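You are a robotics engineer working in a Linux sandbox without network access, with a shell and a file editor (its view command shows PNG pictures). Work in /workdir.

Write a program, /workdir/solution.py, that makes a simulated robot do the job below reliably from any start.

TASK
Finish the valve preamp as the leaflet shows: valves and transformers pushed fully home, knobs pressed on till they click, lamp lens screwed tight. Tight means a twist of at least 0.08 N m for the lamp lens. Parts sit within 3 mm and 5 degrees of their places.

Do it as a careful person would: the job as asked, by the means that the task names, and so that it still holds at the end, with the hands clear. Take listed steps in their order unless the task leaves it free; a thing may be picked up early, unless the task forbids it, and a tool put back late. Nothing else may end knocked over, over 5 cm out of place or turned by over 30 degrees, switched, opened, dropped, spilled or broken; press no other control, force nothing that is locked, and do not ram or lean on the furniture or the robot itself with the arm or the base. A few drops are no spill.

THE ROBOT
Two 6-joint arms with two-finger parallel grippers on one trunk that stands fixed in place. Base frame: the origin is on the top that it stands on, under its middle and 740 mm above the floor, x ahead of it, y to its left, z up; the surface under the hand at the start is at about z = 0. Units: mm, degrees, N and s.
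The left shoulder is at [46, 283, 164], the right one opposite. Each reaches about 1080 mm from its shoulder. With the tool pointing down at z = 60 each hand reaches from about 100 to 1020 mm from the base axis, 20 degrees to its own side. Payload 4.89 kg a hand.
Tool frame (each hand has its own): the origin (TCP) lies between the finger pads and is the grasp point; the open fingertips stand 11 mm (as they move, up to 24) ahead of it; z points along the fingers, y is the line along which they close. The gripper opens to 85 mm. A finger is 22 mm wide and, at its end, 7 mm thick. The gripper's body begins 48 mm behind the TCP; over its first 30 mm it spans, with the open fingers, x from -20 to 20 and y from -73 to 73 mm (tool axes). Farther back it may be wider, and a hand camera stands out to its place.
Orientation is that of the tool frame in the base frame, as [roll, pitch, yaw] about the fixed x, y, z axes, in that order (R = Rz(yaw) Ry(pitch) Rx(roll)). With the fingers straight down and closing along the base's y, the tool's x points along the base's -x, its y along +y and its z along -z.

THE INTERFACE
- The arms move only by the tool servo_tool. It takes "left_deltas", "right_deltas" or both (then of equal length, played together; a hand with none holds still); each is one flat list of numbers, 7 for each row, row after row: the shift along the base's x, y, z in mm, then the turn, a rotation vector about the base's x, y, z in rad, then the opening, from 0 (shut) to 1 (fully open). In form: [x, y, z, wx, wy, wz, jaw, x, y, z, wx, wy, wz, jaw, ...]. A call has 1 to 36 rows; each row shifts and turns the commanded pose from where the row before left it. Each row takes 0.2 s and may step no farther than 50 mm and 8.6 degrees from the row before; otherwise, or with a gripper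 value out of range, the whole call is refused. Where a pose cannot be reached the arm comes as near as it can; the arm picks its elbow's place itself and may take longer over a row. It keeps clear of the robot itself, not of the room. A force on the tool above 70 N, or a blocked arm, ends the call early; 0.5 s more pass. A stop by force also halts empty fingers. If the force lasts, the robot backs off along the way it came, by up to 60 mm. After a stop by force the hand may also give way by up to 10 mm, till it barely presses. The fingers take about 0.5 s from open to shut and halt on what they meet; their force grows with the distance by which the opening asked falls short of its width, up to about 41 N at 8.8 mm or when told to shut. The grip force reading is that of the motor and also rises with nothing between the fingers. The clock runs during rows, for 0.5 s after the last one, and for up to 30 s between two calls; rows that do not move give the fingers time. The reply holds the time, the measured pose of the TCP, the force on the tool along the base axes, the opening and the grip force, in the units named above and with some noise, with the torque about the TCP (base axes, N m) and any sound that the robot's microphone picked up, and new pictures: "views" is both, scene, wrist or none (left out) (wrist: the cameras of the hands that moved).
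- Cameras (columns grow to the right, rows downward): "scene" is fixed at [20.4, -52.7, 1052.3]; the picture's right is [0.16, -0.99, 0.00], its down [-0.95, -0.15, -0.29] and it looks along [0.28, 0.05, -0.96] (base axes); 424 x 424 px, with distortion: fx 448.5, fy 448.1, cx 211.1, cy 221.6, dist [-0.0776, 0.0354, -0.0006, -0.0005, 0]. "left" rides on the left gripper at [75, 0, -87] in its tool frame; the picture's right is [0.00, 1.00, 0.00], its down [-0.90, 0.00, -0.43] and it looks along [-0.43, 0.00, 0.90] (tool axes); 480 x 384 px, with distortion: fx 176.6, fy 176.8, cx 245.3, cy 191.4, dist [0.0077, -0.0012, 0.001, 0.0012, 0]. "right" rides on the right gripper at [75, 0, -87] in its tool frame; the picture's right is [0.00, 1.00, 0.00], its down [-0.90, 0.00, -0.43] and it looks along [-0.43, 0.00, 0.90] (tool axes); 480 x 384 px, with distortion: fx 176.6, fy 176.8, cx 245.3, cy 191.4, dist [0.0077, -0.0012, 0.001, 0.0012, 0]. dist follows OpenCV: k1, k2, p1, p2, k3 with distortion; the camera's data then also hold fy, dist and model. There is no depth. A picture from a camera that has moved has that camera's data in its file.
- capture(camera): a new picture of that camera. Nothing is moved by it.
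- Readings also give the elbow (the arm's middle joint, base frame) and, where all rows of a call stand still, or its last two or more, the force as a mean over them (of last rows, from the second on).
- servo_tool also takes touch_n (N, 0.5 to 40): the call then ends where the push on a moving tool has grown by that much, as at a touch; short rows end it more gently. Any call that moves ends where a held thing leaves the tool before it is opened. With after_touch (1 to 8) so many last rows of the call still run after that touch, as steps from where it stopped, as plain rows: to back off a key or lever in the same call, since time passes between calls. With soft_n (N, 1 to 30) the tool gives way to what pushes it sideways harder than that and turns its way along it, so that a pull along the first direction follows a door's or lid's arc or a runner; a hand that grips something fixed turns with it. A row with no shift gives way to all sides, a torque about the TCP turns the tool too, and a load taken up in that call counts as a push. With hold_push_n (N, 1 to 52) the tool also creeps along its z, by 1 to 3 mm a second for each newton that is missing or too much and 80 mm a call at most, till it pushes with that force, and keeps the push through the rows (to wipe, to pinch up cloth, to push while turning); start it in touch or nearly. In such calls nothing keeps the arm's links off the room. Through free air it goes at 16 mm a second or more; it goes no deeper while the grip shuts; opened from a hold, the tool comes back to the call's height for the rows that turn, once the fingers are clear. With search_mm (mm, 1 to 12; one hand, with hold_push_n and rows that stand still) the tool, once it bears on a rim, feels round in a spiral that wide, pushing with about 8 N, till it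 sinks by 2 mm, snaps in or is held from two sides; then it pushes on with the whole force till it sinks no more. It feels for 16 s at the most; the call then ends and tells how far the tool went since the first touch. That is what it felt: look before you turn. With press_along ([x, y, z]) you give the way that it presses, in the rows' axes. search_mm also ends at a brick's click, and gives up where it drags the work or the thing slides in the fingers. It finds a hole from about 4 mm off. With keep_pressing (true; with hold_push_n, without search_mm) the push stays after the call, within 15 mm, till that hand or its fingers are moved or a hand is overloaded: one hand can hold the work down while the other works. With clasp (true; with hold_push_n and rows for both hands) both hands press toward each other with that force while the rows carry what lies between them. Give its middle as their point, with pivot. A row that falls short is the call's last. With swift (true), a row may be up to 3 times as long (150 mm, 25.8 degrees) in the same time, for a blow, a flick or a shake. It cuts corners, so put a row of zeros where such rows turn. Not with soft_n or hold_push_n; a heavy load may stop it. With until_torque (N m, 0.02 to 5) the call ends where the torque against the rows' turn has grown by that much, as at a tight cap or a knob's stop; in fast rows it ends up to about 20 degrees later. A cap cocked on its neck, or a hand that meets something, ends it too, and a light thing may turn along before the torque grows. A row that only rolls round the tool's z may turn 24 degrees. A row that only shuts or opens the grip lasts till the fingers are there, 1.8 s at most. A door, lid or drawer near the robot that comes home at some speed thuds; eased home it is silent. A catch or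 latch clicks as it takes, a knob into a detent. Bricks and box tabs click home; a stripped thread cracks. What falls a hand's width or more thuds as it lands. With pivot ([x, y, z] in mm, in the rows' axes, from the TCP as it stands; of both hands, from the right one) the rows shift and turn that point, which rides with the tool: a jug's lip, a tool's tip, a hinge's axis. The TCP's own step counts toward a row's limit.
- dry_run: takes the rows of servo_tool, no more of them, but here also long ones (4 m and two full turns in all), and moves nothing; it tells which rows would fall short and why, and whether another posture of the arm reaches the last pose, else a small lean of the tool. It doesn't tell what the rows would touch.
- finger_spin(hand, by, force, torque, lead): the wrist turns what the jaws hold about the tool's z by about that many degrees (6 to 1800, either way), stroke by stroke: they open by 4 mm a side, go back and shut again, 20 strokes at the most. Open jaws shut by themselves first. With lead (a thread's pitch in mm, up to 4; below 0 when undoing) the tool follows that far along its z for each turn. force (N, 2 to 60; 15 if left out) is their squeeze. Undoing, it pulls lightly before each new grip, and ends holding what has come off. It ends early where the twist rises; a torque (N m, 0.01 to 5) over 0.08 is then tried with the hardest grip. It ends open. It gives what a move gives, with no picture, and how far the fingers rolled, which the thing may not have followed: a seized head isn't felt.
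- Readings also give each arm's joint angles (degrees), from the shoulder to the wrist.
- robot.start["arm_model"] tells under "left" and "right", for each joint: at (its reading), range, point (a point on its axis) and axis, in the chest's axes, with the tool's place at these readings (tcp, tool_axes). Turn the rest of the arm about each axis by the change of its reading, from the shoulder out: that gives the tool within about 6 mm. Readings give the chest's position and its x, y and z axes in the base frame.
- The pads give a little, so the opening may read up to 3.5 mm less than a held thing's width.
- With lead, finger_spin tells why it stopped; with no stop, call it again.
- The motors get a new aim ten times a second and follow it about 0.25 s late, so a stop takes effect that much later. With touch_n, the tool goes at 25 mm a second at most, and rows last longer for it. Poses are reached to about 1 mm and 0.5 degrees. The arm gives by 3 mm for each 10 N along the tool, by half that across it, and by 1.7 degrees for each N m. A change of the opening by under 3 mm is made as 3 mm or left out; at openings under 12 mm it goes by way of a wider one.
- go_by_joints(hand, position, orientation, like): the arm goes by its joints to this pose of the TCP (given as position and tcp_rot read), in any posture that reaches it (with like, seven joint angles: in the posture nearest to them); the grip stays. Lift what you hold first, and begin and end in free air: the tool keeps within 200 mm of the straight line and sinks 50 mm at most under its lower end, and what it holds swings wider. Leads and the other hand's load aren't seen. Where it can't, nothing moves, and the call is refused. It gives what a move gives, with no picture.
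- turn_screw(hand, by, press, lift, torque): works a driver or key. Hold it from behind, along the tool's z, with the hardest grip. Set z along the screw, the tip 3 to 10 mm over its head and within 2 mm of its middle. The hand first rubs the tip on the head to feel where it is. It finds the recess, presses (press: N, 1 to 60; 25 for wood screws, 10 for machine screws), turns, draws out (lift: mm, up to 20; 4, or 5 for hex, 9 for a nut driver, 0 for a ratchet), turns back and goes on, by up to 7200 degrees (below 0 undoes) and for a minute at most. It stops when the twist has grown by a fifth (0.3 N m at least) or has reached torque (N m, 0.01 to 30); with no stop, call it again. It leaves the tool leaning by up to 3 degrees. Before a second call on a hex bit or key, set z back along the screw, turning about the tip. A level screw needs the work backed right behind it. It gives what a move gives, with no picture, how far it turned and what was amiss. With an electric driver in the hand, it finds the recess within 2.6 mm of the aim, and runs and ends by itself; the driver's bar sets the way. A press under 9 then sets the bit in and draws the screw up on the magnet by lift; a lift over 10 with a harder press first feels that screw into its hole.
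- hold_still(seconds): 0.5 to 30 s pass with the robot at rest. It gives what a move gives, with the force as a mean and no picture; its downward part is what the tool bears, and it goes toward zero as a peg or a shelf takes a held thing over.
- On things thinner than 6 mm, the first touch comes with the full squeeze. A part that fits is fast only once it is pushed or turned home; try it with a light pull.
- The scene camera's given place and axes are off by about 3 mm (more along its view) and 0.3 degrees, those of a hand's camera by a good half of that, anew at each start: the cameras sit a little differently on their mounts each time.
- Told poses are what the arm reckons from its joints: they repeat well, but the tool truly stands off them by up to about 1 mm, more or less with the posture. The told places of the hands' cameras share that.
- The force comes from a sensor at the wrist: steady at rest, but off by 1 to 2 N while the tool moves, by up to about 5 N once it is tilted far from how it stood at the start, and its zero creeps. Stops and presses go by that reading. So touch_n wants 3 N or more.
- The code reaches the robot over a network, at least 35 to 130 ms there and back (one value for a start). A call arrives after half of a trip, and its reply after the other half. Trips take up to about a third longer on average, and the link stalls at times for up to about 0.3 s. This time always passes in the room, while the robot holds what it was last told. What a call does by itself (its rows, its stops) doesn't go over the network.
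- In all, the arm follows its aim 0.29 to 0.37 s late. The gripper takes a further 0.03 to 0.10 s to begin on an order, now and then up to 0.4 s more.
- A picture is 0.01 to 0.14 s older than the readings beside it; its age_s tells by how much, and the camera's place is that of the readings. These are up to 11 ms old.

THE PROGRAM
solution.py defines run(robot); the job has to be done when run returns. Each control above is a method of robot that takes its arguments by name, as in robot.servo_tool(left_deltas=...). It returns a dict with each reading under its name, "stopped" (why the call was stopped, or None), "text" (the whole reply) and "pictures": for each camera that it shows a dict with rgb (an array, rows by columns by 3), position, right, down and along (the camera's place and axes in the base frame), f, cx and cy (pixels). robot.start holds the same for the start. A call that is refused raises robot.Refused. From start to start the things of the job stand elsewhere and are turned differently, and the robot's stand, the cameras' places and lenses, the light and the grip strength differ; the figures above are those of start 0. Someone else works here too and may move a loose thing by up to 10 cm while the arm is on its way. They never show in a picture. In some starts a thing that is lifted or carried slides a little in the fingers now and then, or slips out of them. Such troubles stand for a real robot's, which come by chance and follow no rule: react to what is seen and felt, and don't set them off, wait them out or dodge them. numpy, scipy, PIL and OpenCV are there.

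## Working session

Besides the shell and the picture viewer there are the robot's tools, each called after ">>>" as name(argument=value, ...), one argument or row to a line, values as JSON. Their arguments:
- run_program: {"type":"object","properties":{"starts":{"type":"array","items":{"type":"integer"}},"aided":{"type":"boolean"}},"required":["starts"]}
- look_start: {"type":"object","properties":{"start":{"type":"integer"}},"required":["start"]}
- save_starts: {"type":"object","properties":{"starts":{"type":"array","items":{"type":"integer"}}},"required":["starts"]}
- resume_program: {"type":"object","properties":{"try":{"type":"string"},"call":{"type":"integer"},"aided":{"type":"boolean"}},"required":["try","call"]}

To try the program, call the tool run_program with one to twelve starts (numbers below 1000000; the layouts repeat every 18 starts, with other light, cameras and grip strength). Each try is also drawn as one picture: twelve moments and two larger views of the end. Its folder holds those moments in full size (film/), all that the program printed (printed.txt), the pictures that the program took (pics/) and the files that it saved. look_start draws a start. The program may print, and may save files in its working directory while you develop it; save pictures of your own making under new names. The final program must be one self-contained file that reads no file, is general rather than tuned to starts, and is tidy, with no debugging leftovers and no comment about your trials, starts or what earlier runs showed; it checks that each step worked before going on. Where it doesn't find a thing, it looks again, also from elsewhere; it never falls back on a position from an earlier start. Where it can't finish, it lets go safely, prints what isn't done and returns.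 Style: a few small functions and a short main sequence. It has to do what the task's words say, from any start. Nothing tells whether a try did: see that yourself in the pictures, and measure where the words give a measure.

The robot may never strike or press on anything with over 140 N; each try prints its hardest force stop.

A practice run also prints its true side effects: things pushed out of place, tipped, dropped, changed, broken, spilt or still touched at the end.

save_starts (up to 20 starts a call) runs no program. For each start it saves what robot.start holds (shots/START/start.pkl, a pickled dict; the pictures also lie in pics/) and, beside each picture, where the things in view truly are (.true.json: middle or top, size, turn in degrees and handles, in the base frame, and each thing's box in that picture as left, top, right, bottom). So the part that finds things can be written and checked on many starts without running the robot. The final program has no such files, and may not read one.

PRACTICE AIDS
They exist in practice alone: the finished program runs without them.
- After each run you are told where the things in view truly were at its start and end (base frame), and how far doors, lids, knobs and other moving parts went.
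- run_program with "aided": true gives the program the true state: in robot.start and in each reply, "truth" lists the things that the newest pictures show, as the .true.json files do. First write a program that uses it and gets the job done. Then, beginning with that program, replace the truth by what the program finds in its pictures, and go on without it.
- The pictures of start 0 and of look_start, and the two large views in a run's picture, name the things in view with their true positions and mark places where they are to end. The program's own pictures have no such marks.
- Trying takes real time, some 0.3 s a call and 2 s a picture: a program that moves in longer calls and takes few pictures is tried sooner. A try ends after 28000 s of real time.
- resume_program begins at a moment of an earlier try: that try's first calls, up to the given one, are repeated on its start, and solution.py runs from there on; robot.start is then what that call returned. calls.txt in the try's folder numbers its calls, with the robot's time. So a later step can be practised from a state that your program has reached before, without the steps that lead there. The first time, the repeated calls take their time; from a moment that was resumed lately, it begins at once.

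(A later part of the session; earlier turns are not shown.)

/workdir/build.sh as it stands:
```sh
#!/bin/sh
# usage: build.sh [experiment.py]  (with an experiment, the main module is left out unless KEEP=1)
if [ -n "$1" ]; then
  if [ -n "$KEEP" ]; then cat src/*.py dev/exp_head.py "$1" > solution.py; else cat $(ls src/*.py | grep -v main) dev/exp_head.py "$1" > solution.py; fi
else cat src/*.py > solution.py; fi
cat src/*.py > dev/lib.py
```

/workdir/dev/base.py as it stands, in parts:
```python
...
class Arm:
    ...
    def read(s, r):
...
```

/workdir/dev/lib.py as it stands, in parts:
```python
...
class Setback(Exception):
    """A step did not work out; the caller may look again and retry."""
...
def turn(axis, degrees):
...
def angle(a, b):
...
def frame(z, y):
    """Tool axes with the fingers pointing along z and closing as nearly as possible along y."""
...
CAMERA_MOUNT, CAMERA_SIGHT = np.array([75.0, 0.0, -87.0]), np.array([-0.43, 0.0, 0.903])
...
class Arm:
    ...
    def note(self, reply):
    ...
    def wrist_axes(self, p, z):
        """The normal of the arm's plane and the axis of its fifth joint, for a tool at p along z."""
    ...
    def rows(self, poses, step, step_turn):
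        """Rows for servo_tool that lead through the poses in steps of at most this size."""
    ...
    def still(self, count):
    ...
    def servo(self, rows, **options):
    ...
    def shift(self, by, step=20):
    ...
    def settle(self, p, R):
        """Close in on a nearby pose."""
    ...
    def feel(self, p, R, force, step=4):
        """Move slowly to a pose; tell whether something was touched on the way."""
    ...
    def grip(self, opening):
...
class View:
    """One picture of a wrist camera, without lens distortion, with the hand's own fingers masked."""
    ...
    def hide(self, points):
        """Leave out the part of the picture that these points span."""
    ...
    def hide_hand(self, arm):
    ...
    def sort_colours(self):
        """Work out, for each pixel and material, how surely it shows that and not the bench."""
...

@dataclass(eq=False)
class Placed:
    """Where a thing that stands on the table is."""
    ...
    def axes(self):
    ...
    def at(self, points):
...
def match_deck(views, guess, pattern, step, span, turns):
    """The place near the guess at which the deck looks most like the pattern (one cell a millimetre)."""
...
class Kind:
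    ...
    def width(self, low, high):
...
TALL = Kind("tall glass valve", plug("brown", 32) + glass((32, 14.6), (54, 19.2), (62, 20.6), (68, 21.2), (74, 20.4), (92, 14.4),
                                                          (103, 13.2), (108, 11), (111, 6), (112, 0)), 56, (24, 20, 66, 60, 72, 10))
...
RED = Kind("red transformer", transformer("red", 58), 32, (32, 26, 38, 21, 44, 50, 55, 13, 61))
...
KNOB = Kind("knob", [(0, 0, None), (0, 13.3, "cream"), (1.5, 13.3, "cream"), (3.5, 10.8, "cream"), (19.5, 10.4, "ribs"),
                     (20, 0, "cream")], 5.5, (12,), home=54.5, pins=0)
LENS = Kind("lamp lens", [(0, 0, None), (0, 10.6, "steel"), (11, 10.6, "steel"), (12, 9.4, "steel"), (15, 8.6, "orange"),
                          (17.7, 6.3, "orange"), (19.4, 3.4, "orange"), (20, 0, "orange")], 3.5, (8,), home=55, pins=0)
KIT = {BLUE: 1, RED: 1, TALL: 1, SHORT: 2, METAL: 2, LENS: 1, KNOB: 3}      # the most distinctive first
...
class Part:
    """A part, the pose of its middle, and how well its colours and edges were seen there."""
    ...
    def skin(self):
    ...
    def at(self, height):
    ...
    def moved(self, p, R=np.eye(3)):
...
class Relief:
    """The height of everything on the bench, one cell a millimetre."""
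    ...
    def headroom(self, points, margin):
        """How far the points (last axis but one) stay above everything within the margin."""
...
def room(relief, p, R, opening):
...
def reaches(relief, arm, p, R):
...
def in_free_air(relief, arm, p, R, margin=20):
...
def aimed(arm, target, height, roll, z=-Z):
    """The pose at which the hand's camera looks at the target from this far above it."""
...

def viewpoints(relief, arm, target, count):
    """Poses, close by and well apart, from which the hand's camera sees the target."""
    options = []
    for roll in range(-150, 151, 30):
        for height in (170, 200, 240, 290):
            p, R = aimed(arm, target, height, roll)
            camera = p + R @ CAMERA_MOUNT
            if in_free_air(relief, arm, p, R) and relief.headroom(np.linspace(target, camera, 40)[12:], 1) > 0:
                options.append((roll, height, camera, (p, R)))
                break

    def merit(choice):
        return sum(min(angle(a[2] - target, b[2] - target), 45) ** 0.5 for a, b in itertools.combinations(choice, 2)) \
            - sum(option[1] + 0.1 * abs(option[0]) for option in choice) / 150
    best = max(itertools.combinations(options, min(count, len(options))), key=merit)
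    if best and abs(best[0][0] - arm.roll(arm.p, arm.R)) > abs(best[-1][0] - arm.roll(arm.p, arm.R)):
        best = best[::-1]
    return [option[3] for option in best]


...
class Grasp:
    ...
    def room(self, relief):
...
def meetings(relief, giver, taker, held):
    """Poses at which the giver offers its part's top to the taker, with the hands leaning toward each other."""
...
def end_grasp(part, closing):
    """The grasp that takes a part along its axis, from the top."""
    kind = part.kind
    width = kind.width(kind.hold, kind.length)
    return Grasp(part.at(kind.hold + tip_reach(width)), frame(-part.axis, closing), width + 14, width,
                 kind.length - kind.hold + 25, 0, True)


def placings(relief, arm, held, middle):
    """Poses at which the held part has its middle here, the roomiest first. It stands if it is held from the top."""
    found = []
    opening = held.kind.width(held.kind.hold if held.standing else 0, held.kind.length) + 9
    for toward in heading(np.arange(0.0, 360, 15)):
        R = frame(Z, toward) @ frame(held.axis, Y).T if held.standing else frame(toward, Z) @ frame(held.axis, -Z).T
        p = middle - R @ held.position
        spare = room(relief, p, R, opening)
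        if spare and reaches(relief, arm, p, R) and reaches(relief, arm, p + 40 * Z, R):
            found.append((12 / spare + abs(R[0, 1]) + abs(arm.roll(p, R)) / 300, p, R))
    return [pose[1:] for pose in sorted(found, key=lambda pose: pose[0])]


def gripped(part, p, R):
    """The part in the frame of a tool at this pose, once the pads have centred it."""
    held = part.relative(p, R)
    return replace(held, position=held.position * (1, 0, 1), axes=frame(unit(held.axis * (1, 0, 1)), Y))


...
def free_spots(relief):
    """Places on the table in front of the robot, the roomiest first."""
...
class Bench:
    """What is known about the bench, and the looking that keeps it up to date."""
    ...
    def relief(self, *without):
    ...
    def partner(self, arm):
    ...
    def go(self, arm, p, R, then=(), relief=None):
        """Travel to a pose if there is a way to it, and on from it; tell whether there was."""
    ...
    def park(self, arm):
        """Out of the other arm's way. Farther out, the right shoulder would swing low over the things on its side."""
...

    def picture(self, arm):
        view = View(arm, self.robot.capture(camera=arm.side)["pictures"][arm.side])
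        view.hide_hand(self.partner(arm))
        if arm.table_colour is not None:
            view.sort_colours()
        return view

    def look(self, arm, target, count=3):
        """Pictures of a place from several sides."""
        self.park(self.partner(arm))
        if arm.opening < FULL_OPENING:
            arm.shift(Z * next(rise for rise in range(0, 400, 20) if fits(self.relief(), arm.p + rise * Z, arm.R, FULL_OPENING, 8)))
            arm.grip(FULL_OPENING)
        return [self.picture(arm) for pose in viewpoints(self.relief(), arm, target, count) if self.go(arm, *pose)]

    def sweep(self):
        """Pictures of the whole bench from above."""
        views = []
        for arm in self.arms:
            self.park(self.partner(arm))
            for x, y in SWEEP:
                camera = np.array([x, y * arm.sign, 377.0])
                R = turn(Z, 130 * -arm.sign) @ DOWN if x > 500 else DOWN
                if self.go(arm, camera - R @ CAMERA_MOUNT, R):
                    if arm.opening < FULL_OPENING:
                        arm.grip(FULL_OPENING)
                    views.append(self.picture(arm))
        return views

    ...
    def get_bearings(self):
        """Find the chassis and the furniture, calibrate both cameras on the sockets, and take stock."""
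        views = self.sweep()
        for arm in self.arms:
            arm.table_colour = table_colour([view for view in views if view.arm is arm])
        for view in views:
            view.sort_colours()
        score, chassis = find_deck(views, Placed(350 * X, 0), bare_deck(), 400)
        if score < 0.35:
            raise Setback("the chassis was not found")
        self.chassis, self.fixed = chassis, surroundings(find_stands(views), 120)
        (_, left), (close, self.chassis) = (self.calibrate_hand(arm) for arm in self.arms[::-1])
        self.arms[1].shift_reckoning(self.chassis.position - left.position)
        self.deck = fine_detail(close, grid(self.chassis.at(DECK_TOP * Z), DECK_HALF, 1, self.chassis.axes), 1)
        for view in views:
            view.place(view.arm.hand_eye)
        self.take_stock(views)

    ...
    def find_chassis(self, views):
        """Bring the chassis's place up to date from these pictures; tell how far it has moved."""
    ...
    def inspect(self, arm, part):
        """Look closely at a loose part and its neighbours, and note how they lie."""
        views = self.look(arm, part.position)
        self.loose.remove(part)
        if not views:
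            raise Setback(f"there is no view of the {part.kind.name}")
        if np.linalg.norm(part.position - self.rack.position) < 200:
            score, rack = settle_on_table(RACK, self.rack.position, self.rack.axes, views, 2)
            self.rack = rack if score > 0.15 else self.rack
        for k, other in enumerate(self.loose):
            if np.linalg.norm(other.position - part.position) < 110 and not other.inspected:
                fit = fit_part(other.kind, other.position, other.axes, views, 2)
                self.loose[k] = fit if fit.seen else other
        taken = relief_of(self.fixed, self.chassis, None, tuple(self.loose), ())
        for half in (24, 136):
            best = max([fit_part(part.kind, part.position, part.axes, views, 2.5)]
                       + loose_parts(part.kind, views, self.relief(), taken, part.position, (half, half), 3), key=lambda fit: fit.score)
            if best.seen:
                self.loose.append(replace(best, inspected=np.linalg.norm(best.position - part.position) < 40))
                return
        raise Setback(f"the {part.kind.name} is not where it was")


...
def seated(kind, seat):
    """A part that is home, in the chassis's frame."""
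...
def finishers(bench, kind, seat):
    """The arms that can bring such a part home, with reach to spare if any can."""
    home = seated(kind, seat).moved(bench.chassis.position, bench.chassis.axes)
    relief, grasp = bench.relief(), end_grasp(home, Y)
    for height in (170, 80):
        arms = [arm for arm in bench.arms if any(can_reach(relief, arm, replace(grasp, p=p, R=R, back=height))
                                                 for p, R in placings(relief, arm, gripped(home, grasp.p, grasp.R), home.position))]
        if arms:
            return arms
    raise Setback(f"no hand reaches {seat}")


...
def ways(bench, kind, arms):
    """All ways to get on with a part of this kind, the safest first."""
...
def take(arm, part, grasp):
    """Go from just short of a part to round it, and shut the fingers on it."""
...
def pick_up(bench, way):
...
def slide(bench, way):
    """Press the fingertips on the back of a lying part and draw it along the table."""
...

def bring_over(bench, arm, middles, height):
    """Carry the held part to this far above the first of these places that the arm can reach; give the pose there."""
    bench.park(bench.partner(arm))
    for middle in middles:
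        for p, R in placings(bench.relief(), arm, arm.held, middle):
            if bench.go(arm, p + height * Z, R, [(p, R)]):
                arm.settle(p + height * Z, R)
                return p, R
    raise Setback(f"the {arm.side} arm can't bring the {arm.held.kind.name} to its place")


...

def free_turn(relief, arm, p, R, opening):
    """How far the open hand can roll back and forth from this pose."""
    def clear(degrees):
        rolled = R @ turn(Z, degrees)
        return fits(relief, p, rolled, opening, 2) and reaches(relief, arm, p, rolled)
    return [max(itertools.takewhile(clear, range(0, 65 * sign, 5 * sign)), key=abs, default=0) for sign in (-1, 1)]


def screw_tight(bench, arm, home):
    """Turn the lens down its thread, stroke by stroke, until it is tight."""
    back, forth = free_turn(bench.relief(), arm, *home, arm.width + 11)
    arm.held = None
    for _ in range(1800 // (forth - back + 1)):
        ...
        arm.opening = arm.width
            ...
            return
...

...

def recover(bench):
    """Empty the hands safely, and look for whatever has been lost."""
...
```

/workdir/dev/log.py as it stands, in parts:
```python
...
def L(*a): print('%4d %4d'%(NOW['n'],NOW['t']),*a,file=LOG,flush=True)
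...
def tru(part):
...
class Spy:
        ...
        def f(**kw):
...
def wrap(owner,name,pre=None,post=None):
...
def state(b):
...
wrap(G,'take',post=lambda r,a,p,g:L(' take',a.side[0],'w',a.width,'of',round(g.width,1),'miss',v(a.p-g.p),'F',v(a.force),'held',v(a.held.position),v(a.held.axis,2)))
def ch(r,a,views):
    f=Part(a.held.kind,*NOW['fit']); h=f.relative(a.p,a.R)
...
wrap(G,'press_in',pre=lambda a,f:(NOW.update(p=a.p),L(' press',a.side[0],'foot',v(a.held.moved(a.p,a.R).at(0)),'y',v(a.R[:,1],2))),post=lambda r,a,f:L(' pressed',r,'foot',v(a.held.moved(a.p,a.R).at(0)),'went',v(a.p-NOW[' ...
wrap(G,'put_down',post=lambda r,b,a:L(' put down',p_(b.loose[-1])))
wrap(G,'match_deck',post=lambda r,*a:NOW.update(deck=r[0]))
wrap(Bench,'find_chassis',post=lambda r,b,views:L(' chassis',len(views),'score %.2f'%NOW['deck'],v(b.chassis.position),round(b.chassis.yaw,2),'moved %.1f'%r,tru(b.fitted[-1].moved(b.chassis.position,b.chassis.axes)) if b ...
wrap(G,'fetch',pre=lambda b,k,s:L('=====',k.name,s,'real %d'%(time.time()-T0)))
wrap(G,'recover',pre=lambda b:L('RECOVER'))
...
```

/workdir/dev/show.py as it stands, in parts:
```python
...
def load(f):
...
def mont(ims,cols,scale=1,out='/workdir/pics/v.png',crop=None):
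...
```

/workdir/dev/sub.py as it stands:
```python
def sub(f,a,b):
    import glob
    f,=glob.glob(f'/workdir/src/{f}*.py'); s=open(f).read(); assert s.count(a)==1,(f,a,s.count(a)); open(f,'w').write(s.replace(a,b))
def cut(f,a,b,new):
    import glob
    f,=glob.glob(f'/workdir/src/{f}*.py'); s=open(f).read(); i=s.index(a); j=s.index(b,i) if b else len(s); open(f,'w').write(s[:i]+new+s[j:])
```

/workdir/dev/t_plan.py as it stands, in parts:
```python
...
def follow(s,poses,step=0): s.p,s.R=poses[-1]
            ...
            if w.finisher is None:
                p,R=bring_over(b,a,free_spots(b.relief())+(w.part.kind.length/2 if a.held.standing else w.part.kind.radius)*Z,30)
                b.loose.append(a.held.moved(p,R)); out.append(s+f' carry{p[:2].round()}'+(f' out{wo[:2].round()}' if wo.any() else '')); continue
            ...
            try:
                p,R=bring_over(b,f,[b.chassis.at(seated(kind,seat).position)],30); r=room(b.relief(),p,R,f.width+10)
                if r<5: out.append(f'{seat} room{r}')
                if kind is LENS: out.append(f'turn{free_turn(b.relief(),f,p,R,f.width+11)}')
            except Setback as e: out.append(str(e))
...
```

>>> run_program(
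  starts=[0],
  aided=true,
)

```text
start 0: the program ran to its end; ended at 201 s after 123 calls; force stops 0; side effects: pre rectifier is still touched; picture: runs/019_start0/film.png
truly, at the start (base frame, mm): tall glass valve middle [465.0, -95.0, 62.0], turned -90.0 degrees; short glass valve middle [283.0, -70.0, 19.0], turned 169.0 degrees; short glass valve middle [196.0, -70.0, 16.0], turned -170.0 degrees; transformer module middle [486.0, 76.0, 17.0], turned -110.0 degrees; metal valve middle [287.0, 5.0, 19.0], turned 118.0 degrees; metal valve middle [314.0, -207.0, 16.0], turned -160.0 degrees; transformer module middle [572.0, -221.0, 17.0], turned -176.0 degrees; control knob middle [125.0, -1.0, 10.0], turned 14.0 degrees; control knob middle [224.0, 62.0, 10.0], turned 69.0 degrees; control knob middle [57.0, -69.0, 10.0], turned 136.0 degrees; lamp lens middle [175.0, 74.0, 10.0], turned -156.0 degrees; leaflet middle [634.0, 90.0, 133.0], turned -90.0 degrees; preamp chassis middle [350.0, 205.0, 52.0], turned -90.0 degrees; tweeter middle [470.0, -275.0, 12.0], turned -90.0 degrees; felt block middle [470.0, -365.0, 13.0], turned -90.0 degrees; woofer middle [380.0, -275.0, 19.0], turned -90.0 degrees
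truly, at the end (base frame, mm): tall glass valve middle [251.0, -37.0, 227.0], turned 179.0 degrees; short glass valve middle [283.0, -70.0, 19.0], turned 169.0 degrees; short glass valve middle [196.0, -70.0, 16.0], turned -170.0 degrees; transformer module middle [486.0, 76.0, 17.0], turned -110.0 degrees; metal valve middle [287.0, 5.0, 19.0], turned 118.0 degrees; metal valve middle [314.0, -207.0, 16.0], turned -160.0 degrees; transformer module middle [572.0, -221.0, 17.0], turned -176.0 degrees; control knob middle [125.0, -1.0, 10.0], turned 14.0 degrees; control knob middle [224.0, 62.0, 10.0], turned 69.0 degrees; control knob middle [57.0, -69.0, 10.0], turned 136.0 degrees; lamp lens middle [175.0, 74.0, 10.0], turned -156.0 degrees; preamp chassis middle [350.0, 205.0, 52.0], turned -90.0 degrees; valve rack middle [370.0, -95.0, 10.0], turned -90.0 degrees; port tube middle [295.0, -275.0, 18.0], turned -90.0 degrees; woofer middle [380.0, -275.0, 19.0], turned -90.0 degrees; tweeter middle [470.0, -275.0, 12.0], turned -90.0 degrees
0 [403.4 234.4 119.2] foot 40.2 [ 0.6 -0.3  0.9] ([404.0, 235.0, 96.0], -90.0, 1)
4 [403.6 234.2 127.7] foot 48.7 [-0.4 -0.2 -0.3] ([405.0, 235.0, 104.0], -86.0, 0)
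8 [404.  234.5 128.4] foot 49.4 [-0.5 -1.3  0.2] ([405.0, 235.0, 105.0], -82.0, 0)
12 [404.3 234.3 128.9] foot 49.9 [-0.1 -0.2  0.6] ([405.0, 235.0, 105.0], -78.0, 0)
16 [404.1 234.4 128.8] foot 49.8 [0.  1.  0.4] ([405.0, 235.0, 105.0], -74.0, 0)
22 [404.4 234.2 128.8] foot 49.8 [ 0.1  0.3 -0.6] ([405.0, 235.0, 105.0], -68.0, 0)
45 [404.2 234.2 119.4] foot 40.4 [0.3 0.4 0.5] ([405.0, 235.0, 96.0], -45.0, 0)
90 [404.5 234.1 119.3] foot 40.3 [-0.4 -0.3 -0.1] ([405.0, 235.0, 96.0], 0.0, 0)
-45 [404.4 234.9 119.2] foot 40.2 [ 0.2  0.1 -0.1] ([405.0, 235.0, 96.0], -135.0, 0)
-90 [404.3 234.7 119.5] foot 40.5 [-0.4 -0.3  0.2] ([405.0, 235.0, 96.0], -180.0, 0)
-135 [412.1 228.1 131.3] foot 52.3 [ 0.6 -0.2 -0.7] ([412.0, 229.0, 108.0], 145.0, 2)
on [404.1 234.5 128.6] F [-0.1  1.  -0.2] w 42.9 
turned -20 1 [404.6 234.4 123.6] F [ 0.  -0.1 -0.1] w 42.9 ['stopped in row 26 (right hand): the torque grew by the amount asked; the commanded pose is now the measured one']
[-0.01, 0.03, -0.03] [-179.8, 0.1, -178.7] ([405.0, 235.0, 100.0], -89.0, 0) [([350.0, 205.0, 52.0], -90.0)]
on [404.  234.3 128.7] F [ 0.5  0.2 -0.2] w 42.9 
turned -30 2 [404.2 234.4 124.8] F [ 0.6  0.1 -0.7] w 42.9 ['stopped in row 20 (right hand): the torque grew by the amount asked; the commanded pose is now the measured one']
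[0.01, -0.01, 0.01] [-179.9, 0.1, -178.4] ([405.0, 235.0, 101.0], -89.0, 0) [([350.0, 205.0, 52.0], -90.0)]
on [404.3 234.6 128.8] F [-0.4  0.6 -0.3] w 42.9 
turned -70 3 [404.4 234.4 122. ] F [ 0.1  0.5 -0.8] w 42.9 ['stopped in row 13 (right hand): the torque grew by the amount asked; the commanded pose is now the measured one']
[-0.04, 0.02, 0.01] [179.9, -0.2, 137.4] ([405.0, 235.0, 98.0], -136.0, 0) [([350.0, 205.0, 52.0], -90.0)]
```

```bash
cd /workdir
cat > dev/vw.py <<'E'
import sys,pickle,cv2,numpy as np
from show import mont
def ld(run,n):
    d=pickle.load(open(f'/workdir/runs/{run}/v{int(n):04d}.pkl','rb')); d['rgb']=cv2.imdecode(d['rgb'],1); return d
if __name__=='__main__':
    ims=[]
    for a in sys.argv[2:]:
        im=ld(sys.argv[1],a)['rgb']; im=np.clip(255*(im/max(60,np.percentile(im,99.5)))**.75,0,255).astype(np.uint8); ims.append(im[60:330,90:400])
    mont(ims,4,1.3)
E
ls runs/018_start1/v0[123]*.pkl | sed 's/.*v0//;s/.pkl//' | tr '\n' ' '; sed -n '14,24p' runs/018_start1/log.txt | cut -c1-200;  cd dev; python vw.py 018_start1 147 192 213 214 322 323 527 544
```

```text
102 105 108 112 118 121 124 136 147 174 177 180 192 213 214 259 262 265 272 275 278 307 322 323 340 357 360 363  162  306    r (342.6 5.3 95.2) F (-0.2 -0.5 1.2) w 42.8 stopped in row 11 (right hand): touch
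 162  306  press r foot (342.9 5.4 16.9) y (-0.00 1.00 0.00)
 163  323    r (339.1 5.0 93.5) F (0.1 2.9 5.8) w 42.8 the right tool went since the first touch: [-3.5, -0.3, -1.5]
 163  323  pressed False foot (340.0 6.5 15.2) went (-3.5 -0.3 -1.7)
 165  326  put down tall (339 5 71) ax(-0.01 -0.02 1.00) c0.29 e0.41
 165  326 ===== tall glass valve RECTIFIER real 328
 180  347 inspect r tall (344 -7 38) ax(1.00 0.04 0.04) c0.30 e0.37 moved (5.0 -11.9 -33.5) err(64.4 3.5 9.7) tilt105
 183  347   dry l left hand would fall short: row 11, 12, 13, 14 (row 11: the arm would meet the other arm; short by 25.0 mm and
 184  347 WAY r tall (344 -7 38) ax(1.00 0.04 0.04) c0.30 e0.37 room8 lean2 at24 open46 fin l
 192  363  last look (-1.6 2.2 -0.1) c0.21 e0.30 err(64.4 3.5 9.7) tilt105
 195  370  take r w 31.5 of 31.6 miss (0.1 0.0 -0.0) F (-0.1 0.0 0.8) held (-31.9 -0.0 15.5) (-1.00 -0.00 -0.00)
```

View /workdir/pics/v.png

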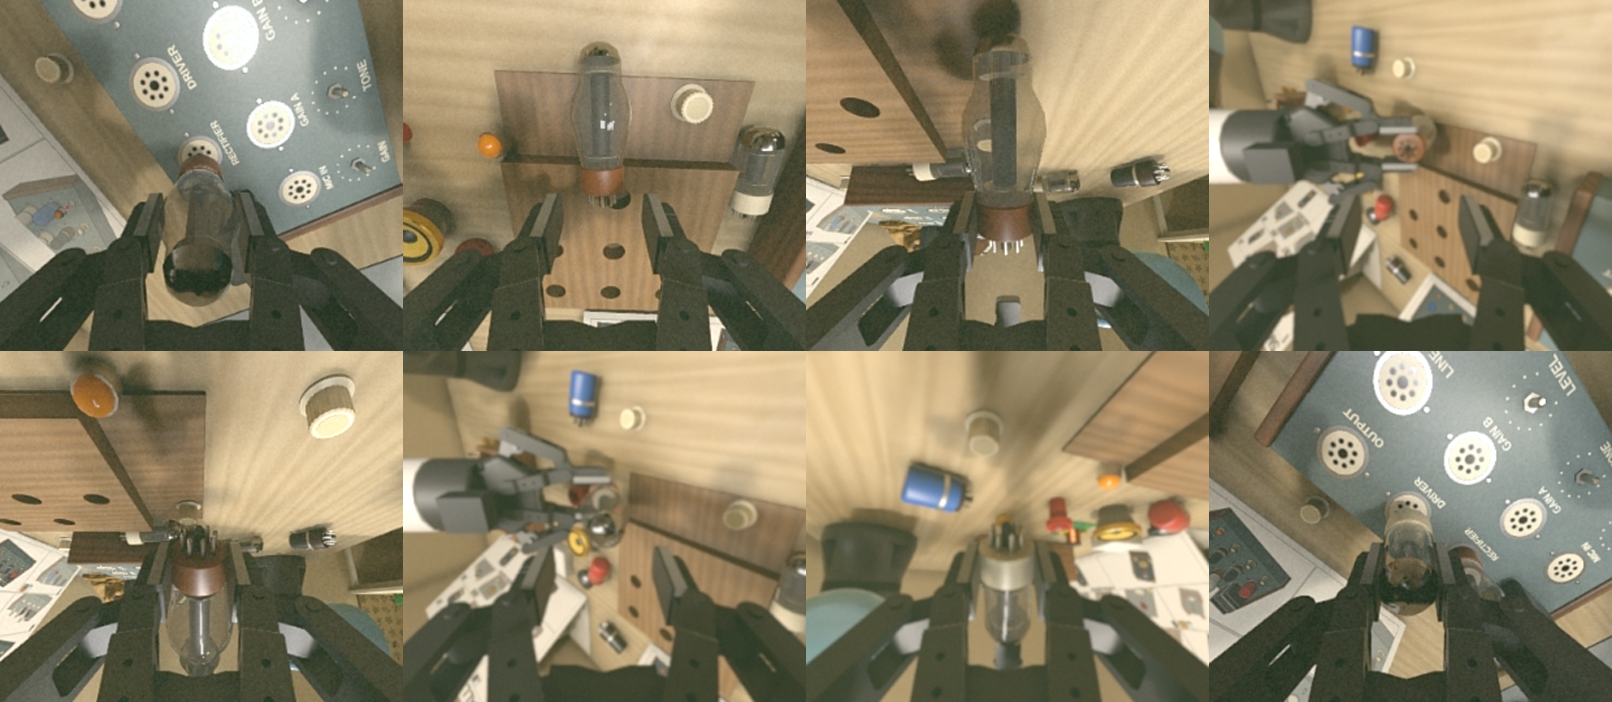

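```bash
cd /workdir; cat > dev/rv.py <<'E'
from off import *
from vw import ld
import gzip,glob
KINDS={k.name:k for k in KIT}
class Rb: start=pickle.load(open('/workdir/shots/0/start.pkl','rb'))
def bench_of(run):
    S=pickle.load(gzip.open(f'/workdir/runs/{run}/state.pkl.gz','rb')); b=Bench(Rb())
    b.fixed=Relief(S['fixed'].astype(np.float32)); b.chassis=Placed(*S['chassis']); b.rack=Placed(*S['rack']); b.deck=S['deck']
    b.loose,b.fitted=([Part(KINDS[k],p,a,c,e) for k,p,a,c,e in S[n]] for n in ('loose','fitted'))
    for a in b.arms: a.hand_eye,a.offset,a.table_colour=S['arms'][a.side]
    return b
def view_of(b,run,n):
    d=ld(run,n); a=b.arms[d['side']=='left']; o=b.partner(a); a.p,a.R,a.width=d['p']+a.offset,d['R'],d['width']; o.p,o.R,o.width=d['other']
    a.held,o.held=(h and Part(KINDS[h[0]],h[1],h[2]) for h in d['held'])
    v=View(a,d); v.hide_hand(o); v.sort_colours(); v.truth=d['truth']; return v
def numbers(run): return [int(f[-8:-4]) for f in sorted(glob.glob(f'/workdir/runs/{run}/v*.pkl'))]
E
cd dev; cat > t1.py <<'E'
from rv import *
for run,ns in (('018_start1',(147,340,544,599,654,704,357,360,363)),('018_start0',(150,206,296,445,498))):
    b=bench_of(run); print(b.chassis)
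    for n in ns:
        v=view_of(b,run,n); a=v.arm
        if a.held: v.hide(a.held.moved(a.p,a.R).skin[::50])
        s,c=match_deck([v],b.chassis,b.deck,1,6,np.arange(-2.05,2.1,.1)); s2,c2=match_deck([v],Placed(b.chassis.position+(20,10,0),b.chassis.yaw),b.deck,1,6,np.arange(-2.05,2.1,.1))
        print(n,a.side[0],round(s,2),c.position-b.chassis.position,round(c.yaw-b.chassis.yaw,2),'wrong',round(s2,2))
for n in range(18):
    s=pickle.load(open(f'/workdir/shots/{n}/start.pkl','rb')); print(np.round(s['left_position']),np.round(s['right_position']),end=' | ')
E
python t1.py; grep -B6 "no view" ../runs/018_start1/log.txt | cut -c1-200
```

```text
Placed(position=array([350.74, 305.86,   0.25]), yaw=np.float64(-0.0611573543796905))
147 r 0.67 [ 0.45 -0.6   0.  ] 0.35 wrong 0.67
340 l 0.68 [ 0.21 -0.12  0.  ] 0.05 wrong 0.68
544 r 0.63 [ 0.21 -0.25  0.  ] 0.35 wrong 0.63
599 r 0.63 [0.   0.08 0.  ] 0.35 wrong 0.63
654 r 0.63 [ 0.09 -0.38  0.  ] 0.35 wrong 0.63
704 r 0.62 [ 0.18 -0.26  0.  ] 0.35 wrong 0.63
357 l 0.57 [ 0.64 -1.11  0.  ] -0.45 wrong 0.57
360 l 0.73 [ 0.42 -0.78  0.  ] 0.05 wrong 0.73
363 l 0.54 [ 0.32 -1.39  0.  ] 0.05 wrong 0.54
Placed(position=array([348.93, 204.36,   0.18]), yaw=np.float64(-0.09172423447655637))
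150 r 0.68 [-0.02  0.06  0.  ] 0.15 wrong 0.68
206 r 0.69 [0.01 0.13 0.  ] 0.15 wrong 0.69
296 l 0.57 [-0.52 -1.04  0.  ] 0.15 wrong 0.57
445 r 0.68 [-0.02  0.2   0.  ] 0.25 wrong 0.68
498 r 0.68 [0.07 0.12 0.  ] 0.25 wrong 0.68
[507. 240. 317.] [ 549. -238.  360.] | [604. 423. 315.] [ 536. -170.  295.] | [519. 213. 351.] [ 517. -216.  341.] | [553.  88. 300.] [ 572. -326.  356.] | [537. 164. 275.] [ 525. -328.  370.] | [598. 132. 281.] [ 514. -327.  293.] | [560.  31. 337.] [ 538. -502.  293.] | [526. 195. 331.] [ 664. -244.  271.] | [541. 148. 354.] [ 558. -311.  353.] | [584. 243. 274.] [ 530. -185.  321.] | [510. 234. 345.] [ 603. -334.  341.] | [556.  72. 322.] [ 568. -432.  321.] | [631. 327. 314.] [553. -98. 310.] | [464. 103. 366.] [ 614. -439.  296.] | [529. 187. 279.] [ 610. -398.  369.] | [637. 189. 289.] [ 505. -322.  308.] | [574. 233. 367.] [ 543. -142.  270.] | [488. 376. 274.] [558. -57. 300.] |  396  586   dry r right hand would fall short: row 14 (row 14: the arm would meet the other arm; short by 107.0 mm and 0.0 degre
 397  586   dry r right hand would fall short: row 14 (row 14: the arm would meet the other arm; short by 177.0 mm and 0.0 degre
 398  586   dry r right hand would fall short: row 14 (row 14: the arm would meet the other arm; short by 177.0 mm and 0.0 degre
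 406  604   dry r right hand would fall short: row 12, 13, 14 (row 12: the arm would meet the other arm; short by 36.0 mm and 1.
 407  604   dry r right hand would fall short: row 12, 13, 14 (row 12: the arm would meet the other arm; short by 28.0 mm and 3.
 408  604   dry r right hand would fall short: row 12, 13, 14 (row 12: the arm would meet the other arm; short by 27.0 mm and 6.
 408  604 !!! SETBACK there is no view of the short glass valve
```

```bash
cd /workdir/dev; python - <<'E'
from sub import *
cut('60','def viewpoints','@dataclass\nclass Grasp','''def viewpoints(relief, arm, target):
    """Poses all round from which the hand's camera sees the target from close by."""
    for roll in range(-150, 151, 30):
        for height in (170, 200, 240, 290):
            p, R = aimed(arm, target, height, roll)
            if in_free_air(relief, arm, p, R) and relief.headroom(np.linspace(target, p + R @ CAMERA_MOUNT, 40)[12:], 1) > 0:
                yield p, R
                break


''')
cut('70','''        return [self.picture(arm) for pose in viewpoints''','    def sweep','''        poses, views = list(viewpoints(self.relief(), arm, target)), []

        def merit(pose):
            novelty = sum(min(angle(pose[1] @ CAMERA_SIGHT, view.axes[2]), 45) ** 0.5 for view in views)
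            return novelty - pose[0][2] / 150 - abs(arm.roll(*pose) - arm.roll(arm.p, arm.R)) / 500
        while poses and len(views) < count:
            poses.sort(key=merit)
            if self.go(arm, *poses.pop()):
                views.append(self.picture(arm))
        return views

''')
sub('70','views = self.look(arm, part.position)','views = self.look(arm, part.position) or self.look(self.partner(arm), part.position)')
sub('70','for half in (24, 136):','for half in (72, 144):')
sub('70','''        views = self.sweep()
        for arm in self.arms:
            arm.table_colour''','''        for arm in self.arms:
            if not in_free_air(self.relief(), arm, arm.p, arm.R):
                above = np.r_[arm.p[:2], max(arm.p[2], 320)]
                arm.follow([(above, arm.R), (np.minimum(above, (560, np.inf, np.inf)), arm.R)])
        views = self.sweep()
        for arm in self.arms:
            arm.table_colour''')
cut('60','def placings','def gripped','''def resting(held, place, attitude):
    """The pose at which the held part, in this attitude, rests on the place."""
    R = attitude @ frame(held.axis, Y).T
    return place - R @ held.position * (1, 1, 0) - (held.skin[::45] @ R[2]).min() * Z, R


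def placings(relief, arm, held, place, tilt=0, twist=0):
    """Poses, the roomiest first, at which the held part rests on the place and can be twisted this far either way."""
    found = []
    opening = held.kind.width(held.kind.hold if held.standing else 0, held.kind.length) + 9
    for yaw in range(0, 360, 15):
        poses = [resting(held, place, turn(Z, yaw + by) @ turn(Y, tilt)) for by in ((0, -twist, twist) if twist else (0,))]
        p, R = poses[0]
        if reaches(relief, arm, p, R) and reaches(relief, arm, p + 40 * Z, R) and abs(arm.roll(p, R)) + twist < 165:
            spare = min(room(relief, *pose, opening) for pose in poses)
            sideways = abs(R[:, 2] @ arm.wrist_axes(p, R[:, 2])[0])
            if spare and sideways < 0.7:
                found.append((12 / spare + sideways + abs(arm.roll(p, R)) / 300, p, R))
    return [pose[1:] for pose in sorted(found, key=lambda pose: pose[0])]


''')
sub('60','frame(-part.axis, closing), width + 14, width,','frame(-part.axis, closing), width + 26, width,')
sub('75','gripped(home, grasp.p, grasp.R), home.position))]','gripped(home, grasp.p, grasp.R), home.at(0), 0, TWIST))]')
sub('75','@dataclass\nclass Way','TWIST = 25      # a plug\'s pins meet their holes every 45 degrees, so it is twisted this far either way\n\n\n@dataclass\nclass Way')
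cut('80','def bring_over','def free_turn','''def bring_over(bench, arm, places, tilts=(0,), twist=0):
    """Carry the held part to just above the first of these places that will do; give the pose at which it rests there."""
    bench.park(bench.partner(arm))
    for tilt, place in itertools.product(tilts, places):
        for p, R in placings(bench.relief(), arm, arm.held, place, tilt, twist)[:4]:
            if bench.go(arm, p + 35 * Z, R, [(p, R)]):
                return p, R
    raise Setback(f"the {arm.side} arm can't bring the {arm.held.kind.name} to its place")


def let_go(arm):
    part, arm.held = arm.held.moved(arm.p, arm.R), None
    arm.grip(arm.width + 10)
    return replace(part, inspected=False)


def put_down(bench, arm):
    """Set the held part on a free spot of the table: a knob or the lens upright, a plug as nearly level as it can be."""
    tilts = (90, -90, 75, -75, 60, -60, 105, -105, 120, -120) if arm.held.kind.pins else (0,)
    p, R = bring_over(bench, arm, free_spots(bench.relief())[:40:4], tilts)
    arm.feel(p - 10 * Z, R, 4, step=2.5)
    bench.loose.append(let_go(arm))


def hand_over(bench, giver, taker):
    """Pass a part that is held from the side to the other hand, which takes it from the top."""
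    for pose, grasp in itertools.islice(meetings(bench.relief(), giver, taker, giver.held), 0, 40, 5):
        taker.grip(grasp.opening)
        if bench.go(giver, *pose) and bench.go(taker, grasp.before - 50 * grasp.R[:, 2], grasp.R, [(grasp.p, grasp.R)]):
            break
    else:
        raise Setback("the hands can't meet")
    part = giver.held.moved(giver.p, giver.R)
    grasp = end_grasp(part, grasp.R[:, 1])
    taker.settle(grasp.before, grasp.R)
    take(taker, part, grasp)
    let_go(giver)
    giver.shift(-80 * giver.R[:, 2])


def fetch(bench, kind, seat):
    """Get a part of this kind into a hand that can take it to the seat, making room first if need be."""
    bench.park_both()
    arms = finishers(bench, kind, seat)
    for _ in range(14):
        way = next(ways(bench, kind, arms), None)
        if way is None:
            break
        if not way.part.inspected:
            bench.inspect(way.arm, way.part)
            continue
        if way.finisher:
            pick_up(bench, way)
            if way.finisher is not way.arm:
                hand_over(bench, way.arm, way.finisher)
            return way.finisher
        if way.shift is None:
            pick_up(bench, way)
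            put_down(bench, way.arm)
        else:
            slide(bench, way)
        bench.park_both()
    raise Setback(f"there is no way to get at a {kind.name}")


# ---------------------------------------------------------------- fitting the parts

def press(arm, force, rows=None, **options):
    return arm.servo(rows or arm.still(12), hold_push_n=force, press_along=[0, 0, -1], **options)


def click_home(arm):
    """Push the held part home; tell whether it clicked, or else whether it withstands a light pull."""
    return "snap" in press(arm, 36)["text"] or arm.feel(arm.p + 6 * Z, arm.R, 8, step=1)


def plug_in(bench, arm, p, R):
    """Set the spigot into the socket, twist until the pins drop in, and push."""
    foot, start = p + R @ arm.held.at(0), turn(Z, -TWIST) @ R
    lever = start @ arm.held.at(0)
    twisting = arm.still(2) + arm.rows([(arm.p, turn(Z, 2 * TWIST + 4) @ arm.R)], 1, 2)
    for aside in ((0, 0), (3.5, 0), (-3.5, 0), (0, 3.5), (0, -3.5), (7, 0), (-7, 0)):
        p = foot - lever + start @ (*aside, 0)
        arm.follow([(np.r_[arm.p[:2], p[2] + 28], arm.R), (p + 28 * Z, start)], 8)
        arm.settle(p + 26 * Z, start)
        arm.feel(p + 4 * Z, start, 4, step=1.5)
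        if press(arm, 5, twisting, until_torque=0.12, pivot=lever.tolist())["stopped"] and click_home(arm):
            return let_go(arm)
    raise Setback(f"the {arm.held.kind.name} did not go into its socket")


def set_on_post(arm, p, R, height):
    """Lower a knob or the lens to less than this height above home, feeling round for the post if need be."""
    arm.settle(p + 20 * Z, R)
    arm.feel(p, R, 4, step=1.5)
    if arm.p[2] > p[2] + height:
        press(arm, 8, search_mm=5)
    if arm.p[2] > p[2] + height:
        raise Setback(f"the {arm.held.kind.name} did not find its post")


def press_on(bench, arm, p, R):
    set_on_post(arm, p, R, 8)
    if not click_home(arm):
        raise Setback("the knob did not click")
    let_go(arm)


''')
cut('80','def screw_tight','def recover','''def screw_in(bench, arm, p, R):
    """Turn the lens down its thread, in strokes that keep the fingers clear of its neighbours, until it is tight."""
    back, forth = free_turn(bench.relief(), arm, p, R, arm.width + 11)
    start = R @ turn(Z, back)
    set_on_post(arm, p + (R - start) @ arm.held.position, start, 7)
    lens, arm.held = arm.held, None
    for _ in range(2000 // (forth - back)):
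        reply = arm.note(arm.robot.finger_spin(hand=arm.side, by=forth - back, force=20, torque=0.13, lead=1.0))
        arm.opening = arm.width
        if "rose to the torque" in reply["text"]:
            return
        arm.follow([(arm.p + (arm.R - start) @ lens.position, start)])
    raise Setback("the lens does not get tight")


def fit_home(bench, arm, seat):
    """Bring the held part over its seat, push or screw it home, and see that it sits."""
    part = seated(arm.held.kind, seat)
    for _ in range(3):
        p, R = bring_over(bench, arm, [bench.chassis.at(part.at(0))], twist=TWIST)
        before = bench.chassis.at(part.position)
        bench.find_chassis([bench.picture(arm)])
        moved = bench.chassis.at(part.position) - before
        if np.linalg.norm(moved) < 3:
            break
    {KNOB: press_on, LENS: screw_in}.get(part.kind, plug_in)(bench, arm, p + moved, R)
    bench.fitted.append(part)
    bench.look(arm, bench.chassis.at(part.at(part.kind.length)), 2)


''')
sub('70','''    def picture(self, arm):
''','''    def park_both(self):
        for arm in sorted(self.arms, key=lambda arm: -arm.sign * arm.p[1])[::-1]:
            self.park(arm)

    def picture(self, arm):
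''')
s=open('log.py').read()
i=s.index('def ch(r,a,views)'); j=s.index("wrap(G,'put_down'")
s=s[:i]+'''wrap(G,'press',post=lambda r,a,f,*x,**k:L(' pressed',f,'foot',v(a.held.moved(a.p,a.R).at(0))))
wrap(G,'plug_in',pre=lambda b,a,p,R:L(' plug',a.side[0],'roll %d'%a.roll(p,R),tru(a.held.moved(a.p,a.R))))
wrap(G,'set_on_post',pre=lambda a,p,R,h:L(' post',a.side[0],'home',v(p),tru(a.held.moved(a.p,a.R))))
'''+s[j:]
s=s.replace(",tru(b.fitted[-1].moved(b.chassis.position,b.chassis.axes)) if b.fitted else ''))","))")
s=s.replace("wrap(G,'fetch'","wrap(G,'fit_home',post=lambda r,b,a,s:L(' HOME',tru(b.fitted[-1].moved(b.chassis.position,b.chassis.axes))))\nwrap(G,'fetch'")
open('log.py','w').write(s)
s=open('t_plan.py').read()
s=s.replace("free_spots(b.relief())+(w.part.kind.length/2 if a.held.standing else w.part.kind.radius)*Z,30)","free_spots(b.relief())[:40:4],(90,-90) if w.part.kind.pins else (0,))")
s=s.replace("[b.chassis.at(seated(kind,seat).position)],30); r=room(b.relief(),p,R,f.width+10)","[b.chassis.at(seated(kind,seat).at(0))],twist=TWIST); r=min(room(b.relief(),p,turn(Z,d)@R,f.width+10) for d in (-25,0,25))")
s=s.replace("                if kind is LENS:","                if kind in (TALL,RED):\n                    q,S=bring_over(b,f,free_spots(b.relief())[:40:4],(90,-90,75,-75,60,-60)); out.append(f'lay{angle(S[:,2],-Z):.0f}')\n                if kind is LENS:")
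open('t_plan.py','w').write(s)
E
cd ..; ./build.sh && cd dev && export OMP_NUM_THREADS=1 && (python t_plan.py 0 1 2 3 4 5 6 7 8 > /tmp/a.txt 2>&1 & python t_plan.py 9 10 11 12 13 14 15 16 17 > /tmp/b.txt 2>&1; wait; cat /tmp/a.txt /tmp/b.txt | python -c "
import sys
for l in sys.stdin: print(' | '.join(x for x in l.rstrip().split(' | ') if '@' not in x or x[0].isdigit()))")
```

```text
0 12s/1 lay75 | MIC IN room3 | lay75 | turn[-45, 45]
1 13s/1 lay75 | L:DRIVER | MIC IN room3 | lay75 | L:MIC IN | L:first shaft | turn[-45, 45]
2 14s/3 lay75 | MIC IN room3 | lay75 | L:MIC IN | L:third shaft | turn[-45, 45]
3 12s/1 lay75 | MIC IN room3 | lay75 | L:second shaft | turn[-45, 45]
4 15s/1 lay75 | MIC IN room3 | lay75 | L:MIC IN | turn[-45, 45]
5 11s/1 lay60 | MIC IN room3 | lay75 | turn[-45, 45]
6 13s/1 lay75 | MIC IN room3 | lay75 | turn[-45, 45]
7 18s/4 lay75 | MIC IN room3 | lay75 | turn[-45, 45]
Traceback (most recent call last):
  File "/workdir/dev/t_plan.py", line 21, in <module>
    for a in b.arms: a.held=None; a.width=85; b.park(a)
                                              ~~~~~~^^^
  File "/workdir/dev/lib.py", line 1079, in park
    raise Setback(f"the {arm.side} arm has no way to its rest")
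lib.Setback: the right arm has no way to its rest
9 11s/1 lay75 | MIC IN room3 | lay75 | L:MIC IN | L:first shaft | turn[-45, 45]
Traceback (most recent call last):
  File "/workdir/dev/t_plan.py", line 21, in <module>
    for a in b.arms: a.held=None; a.width=85; b.park(a)
                                              ~~~~~~^^^
  File "/workdir/dev/lib.py", line 1079, in park
    raise Setback(f"the {arm.side} arm has no way to its rest")
lib.Setback: the right arm has no way to its rest
```

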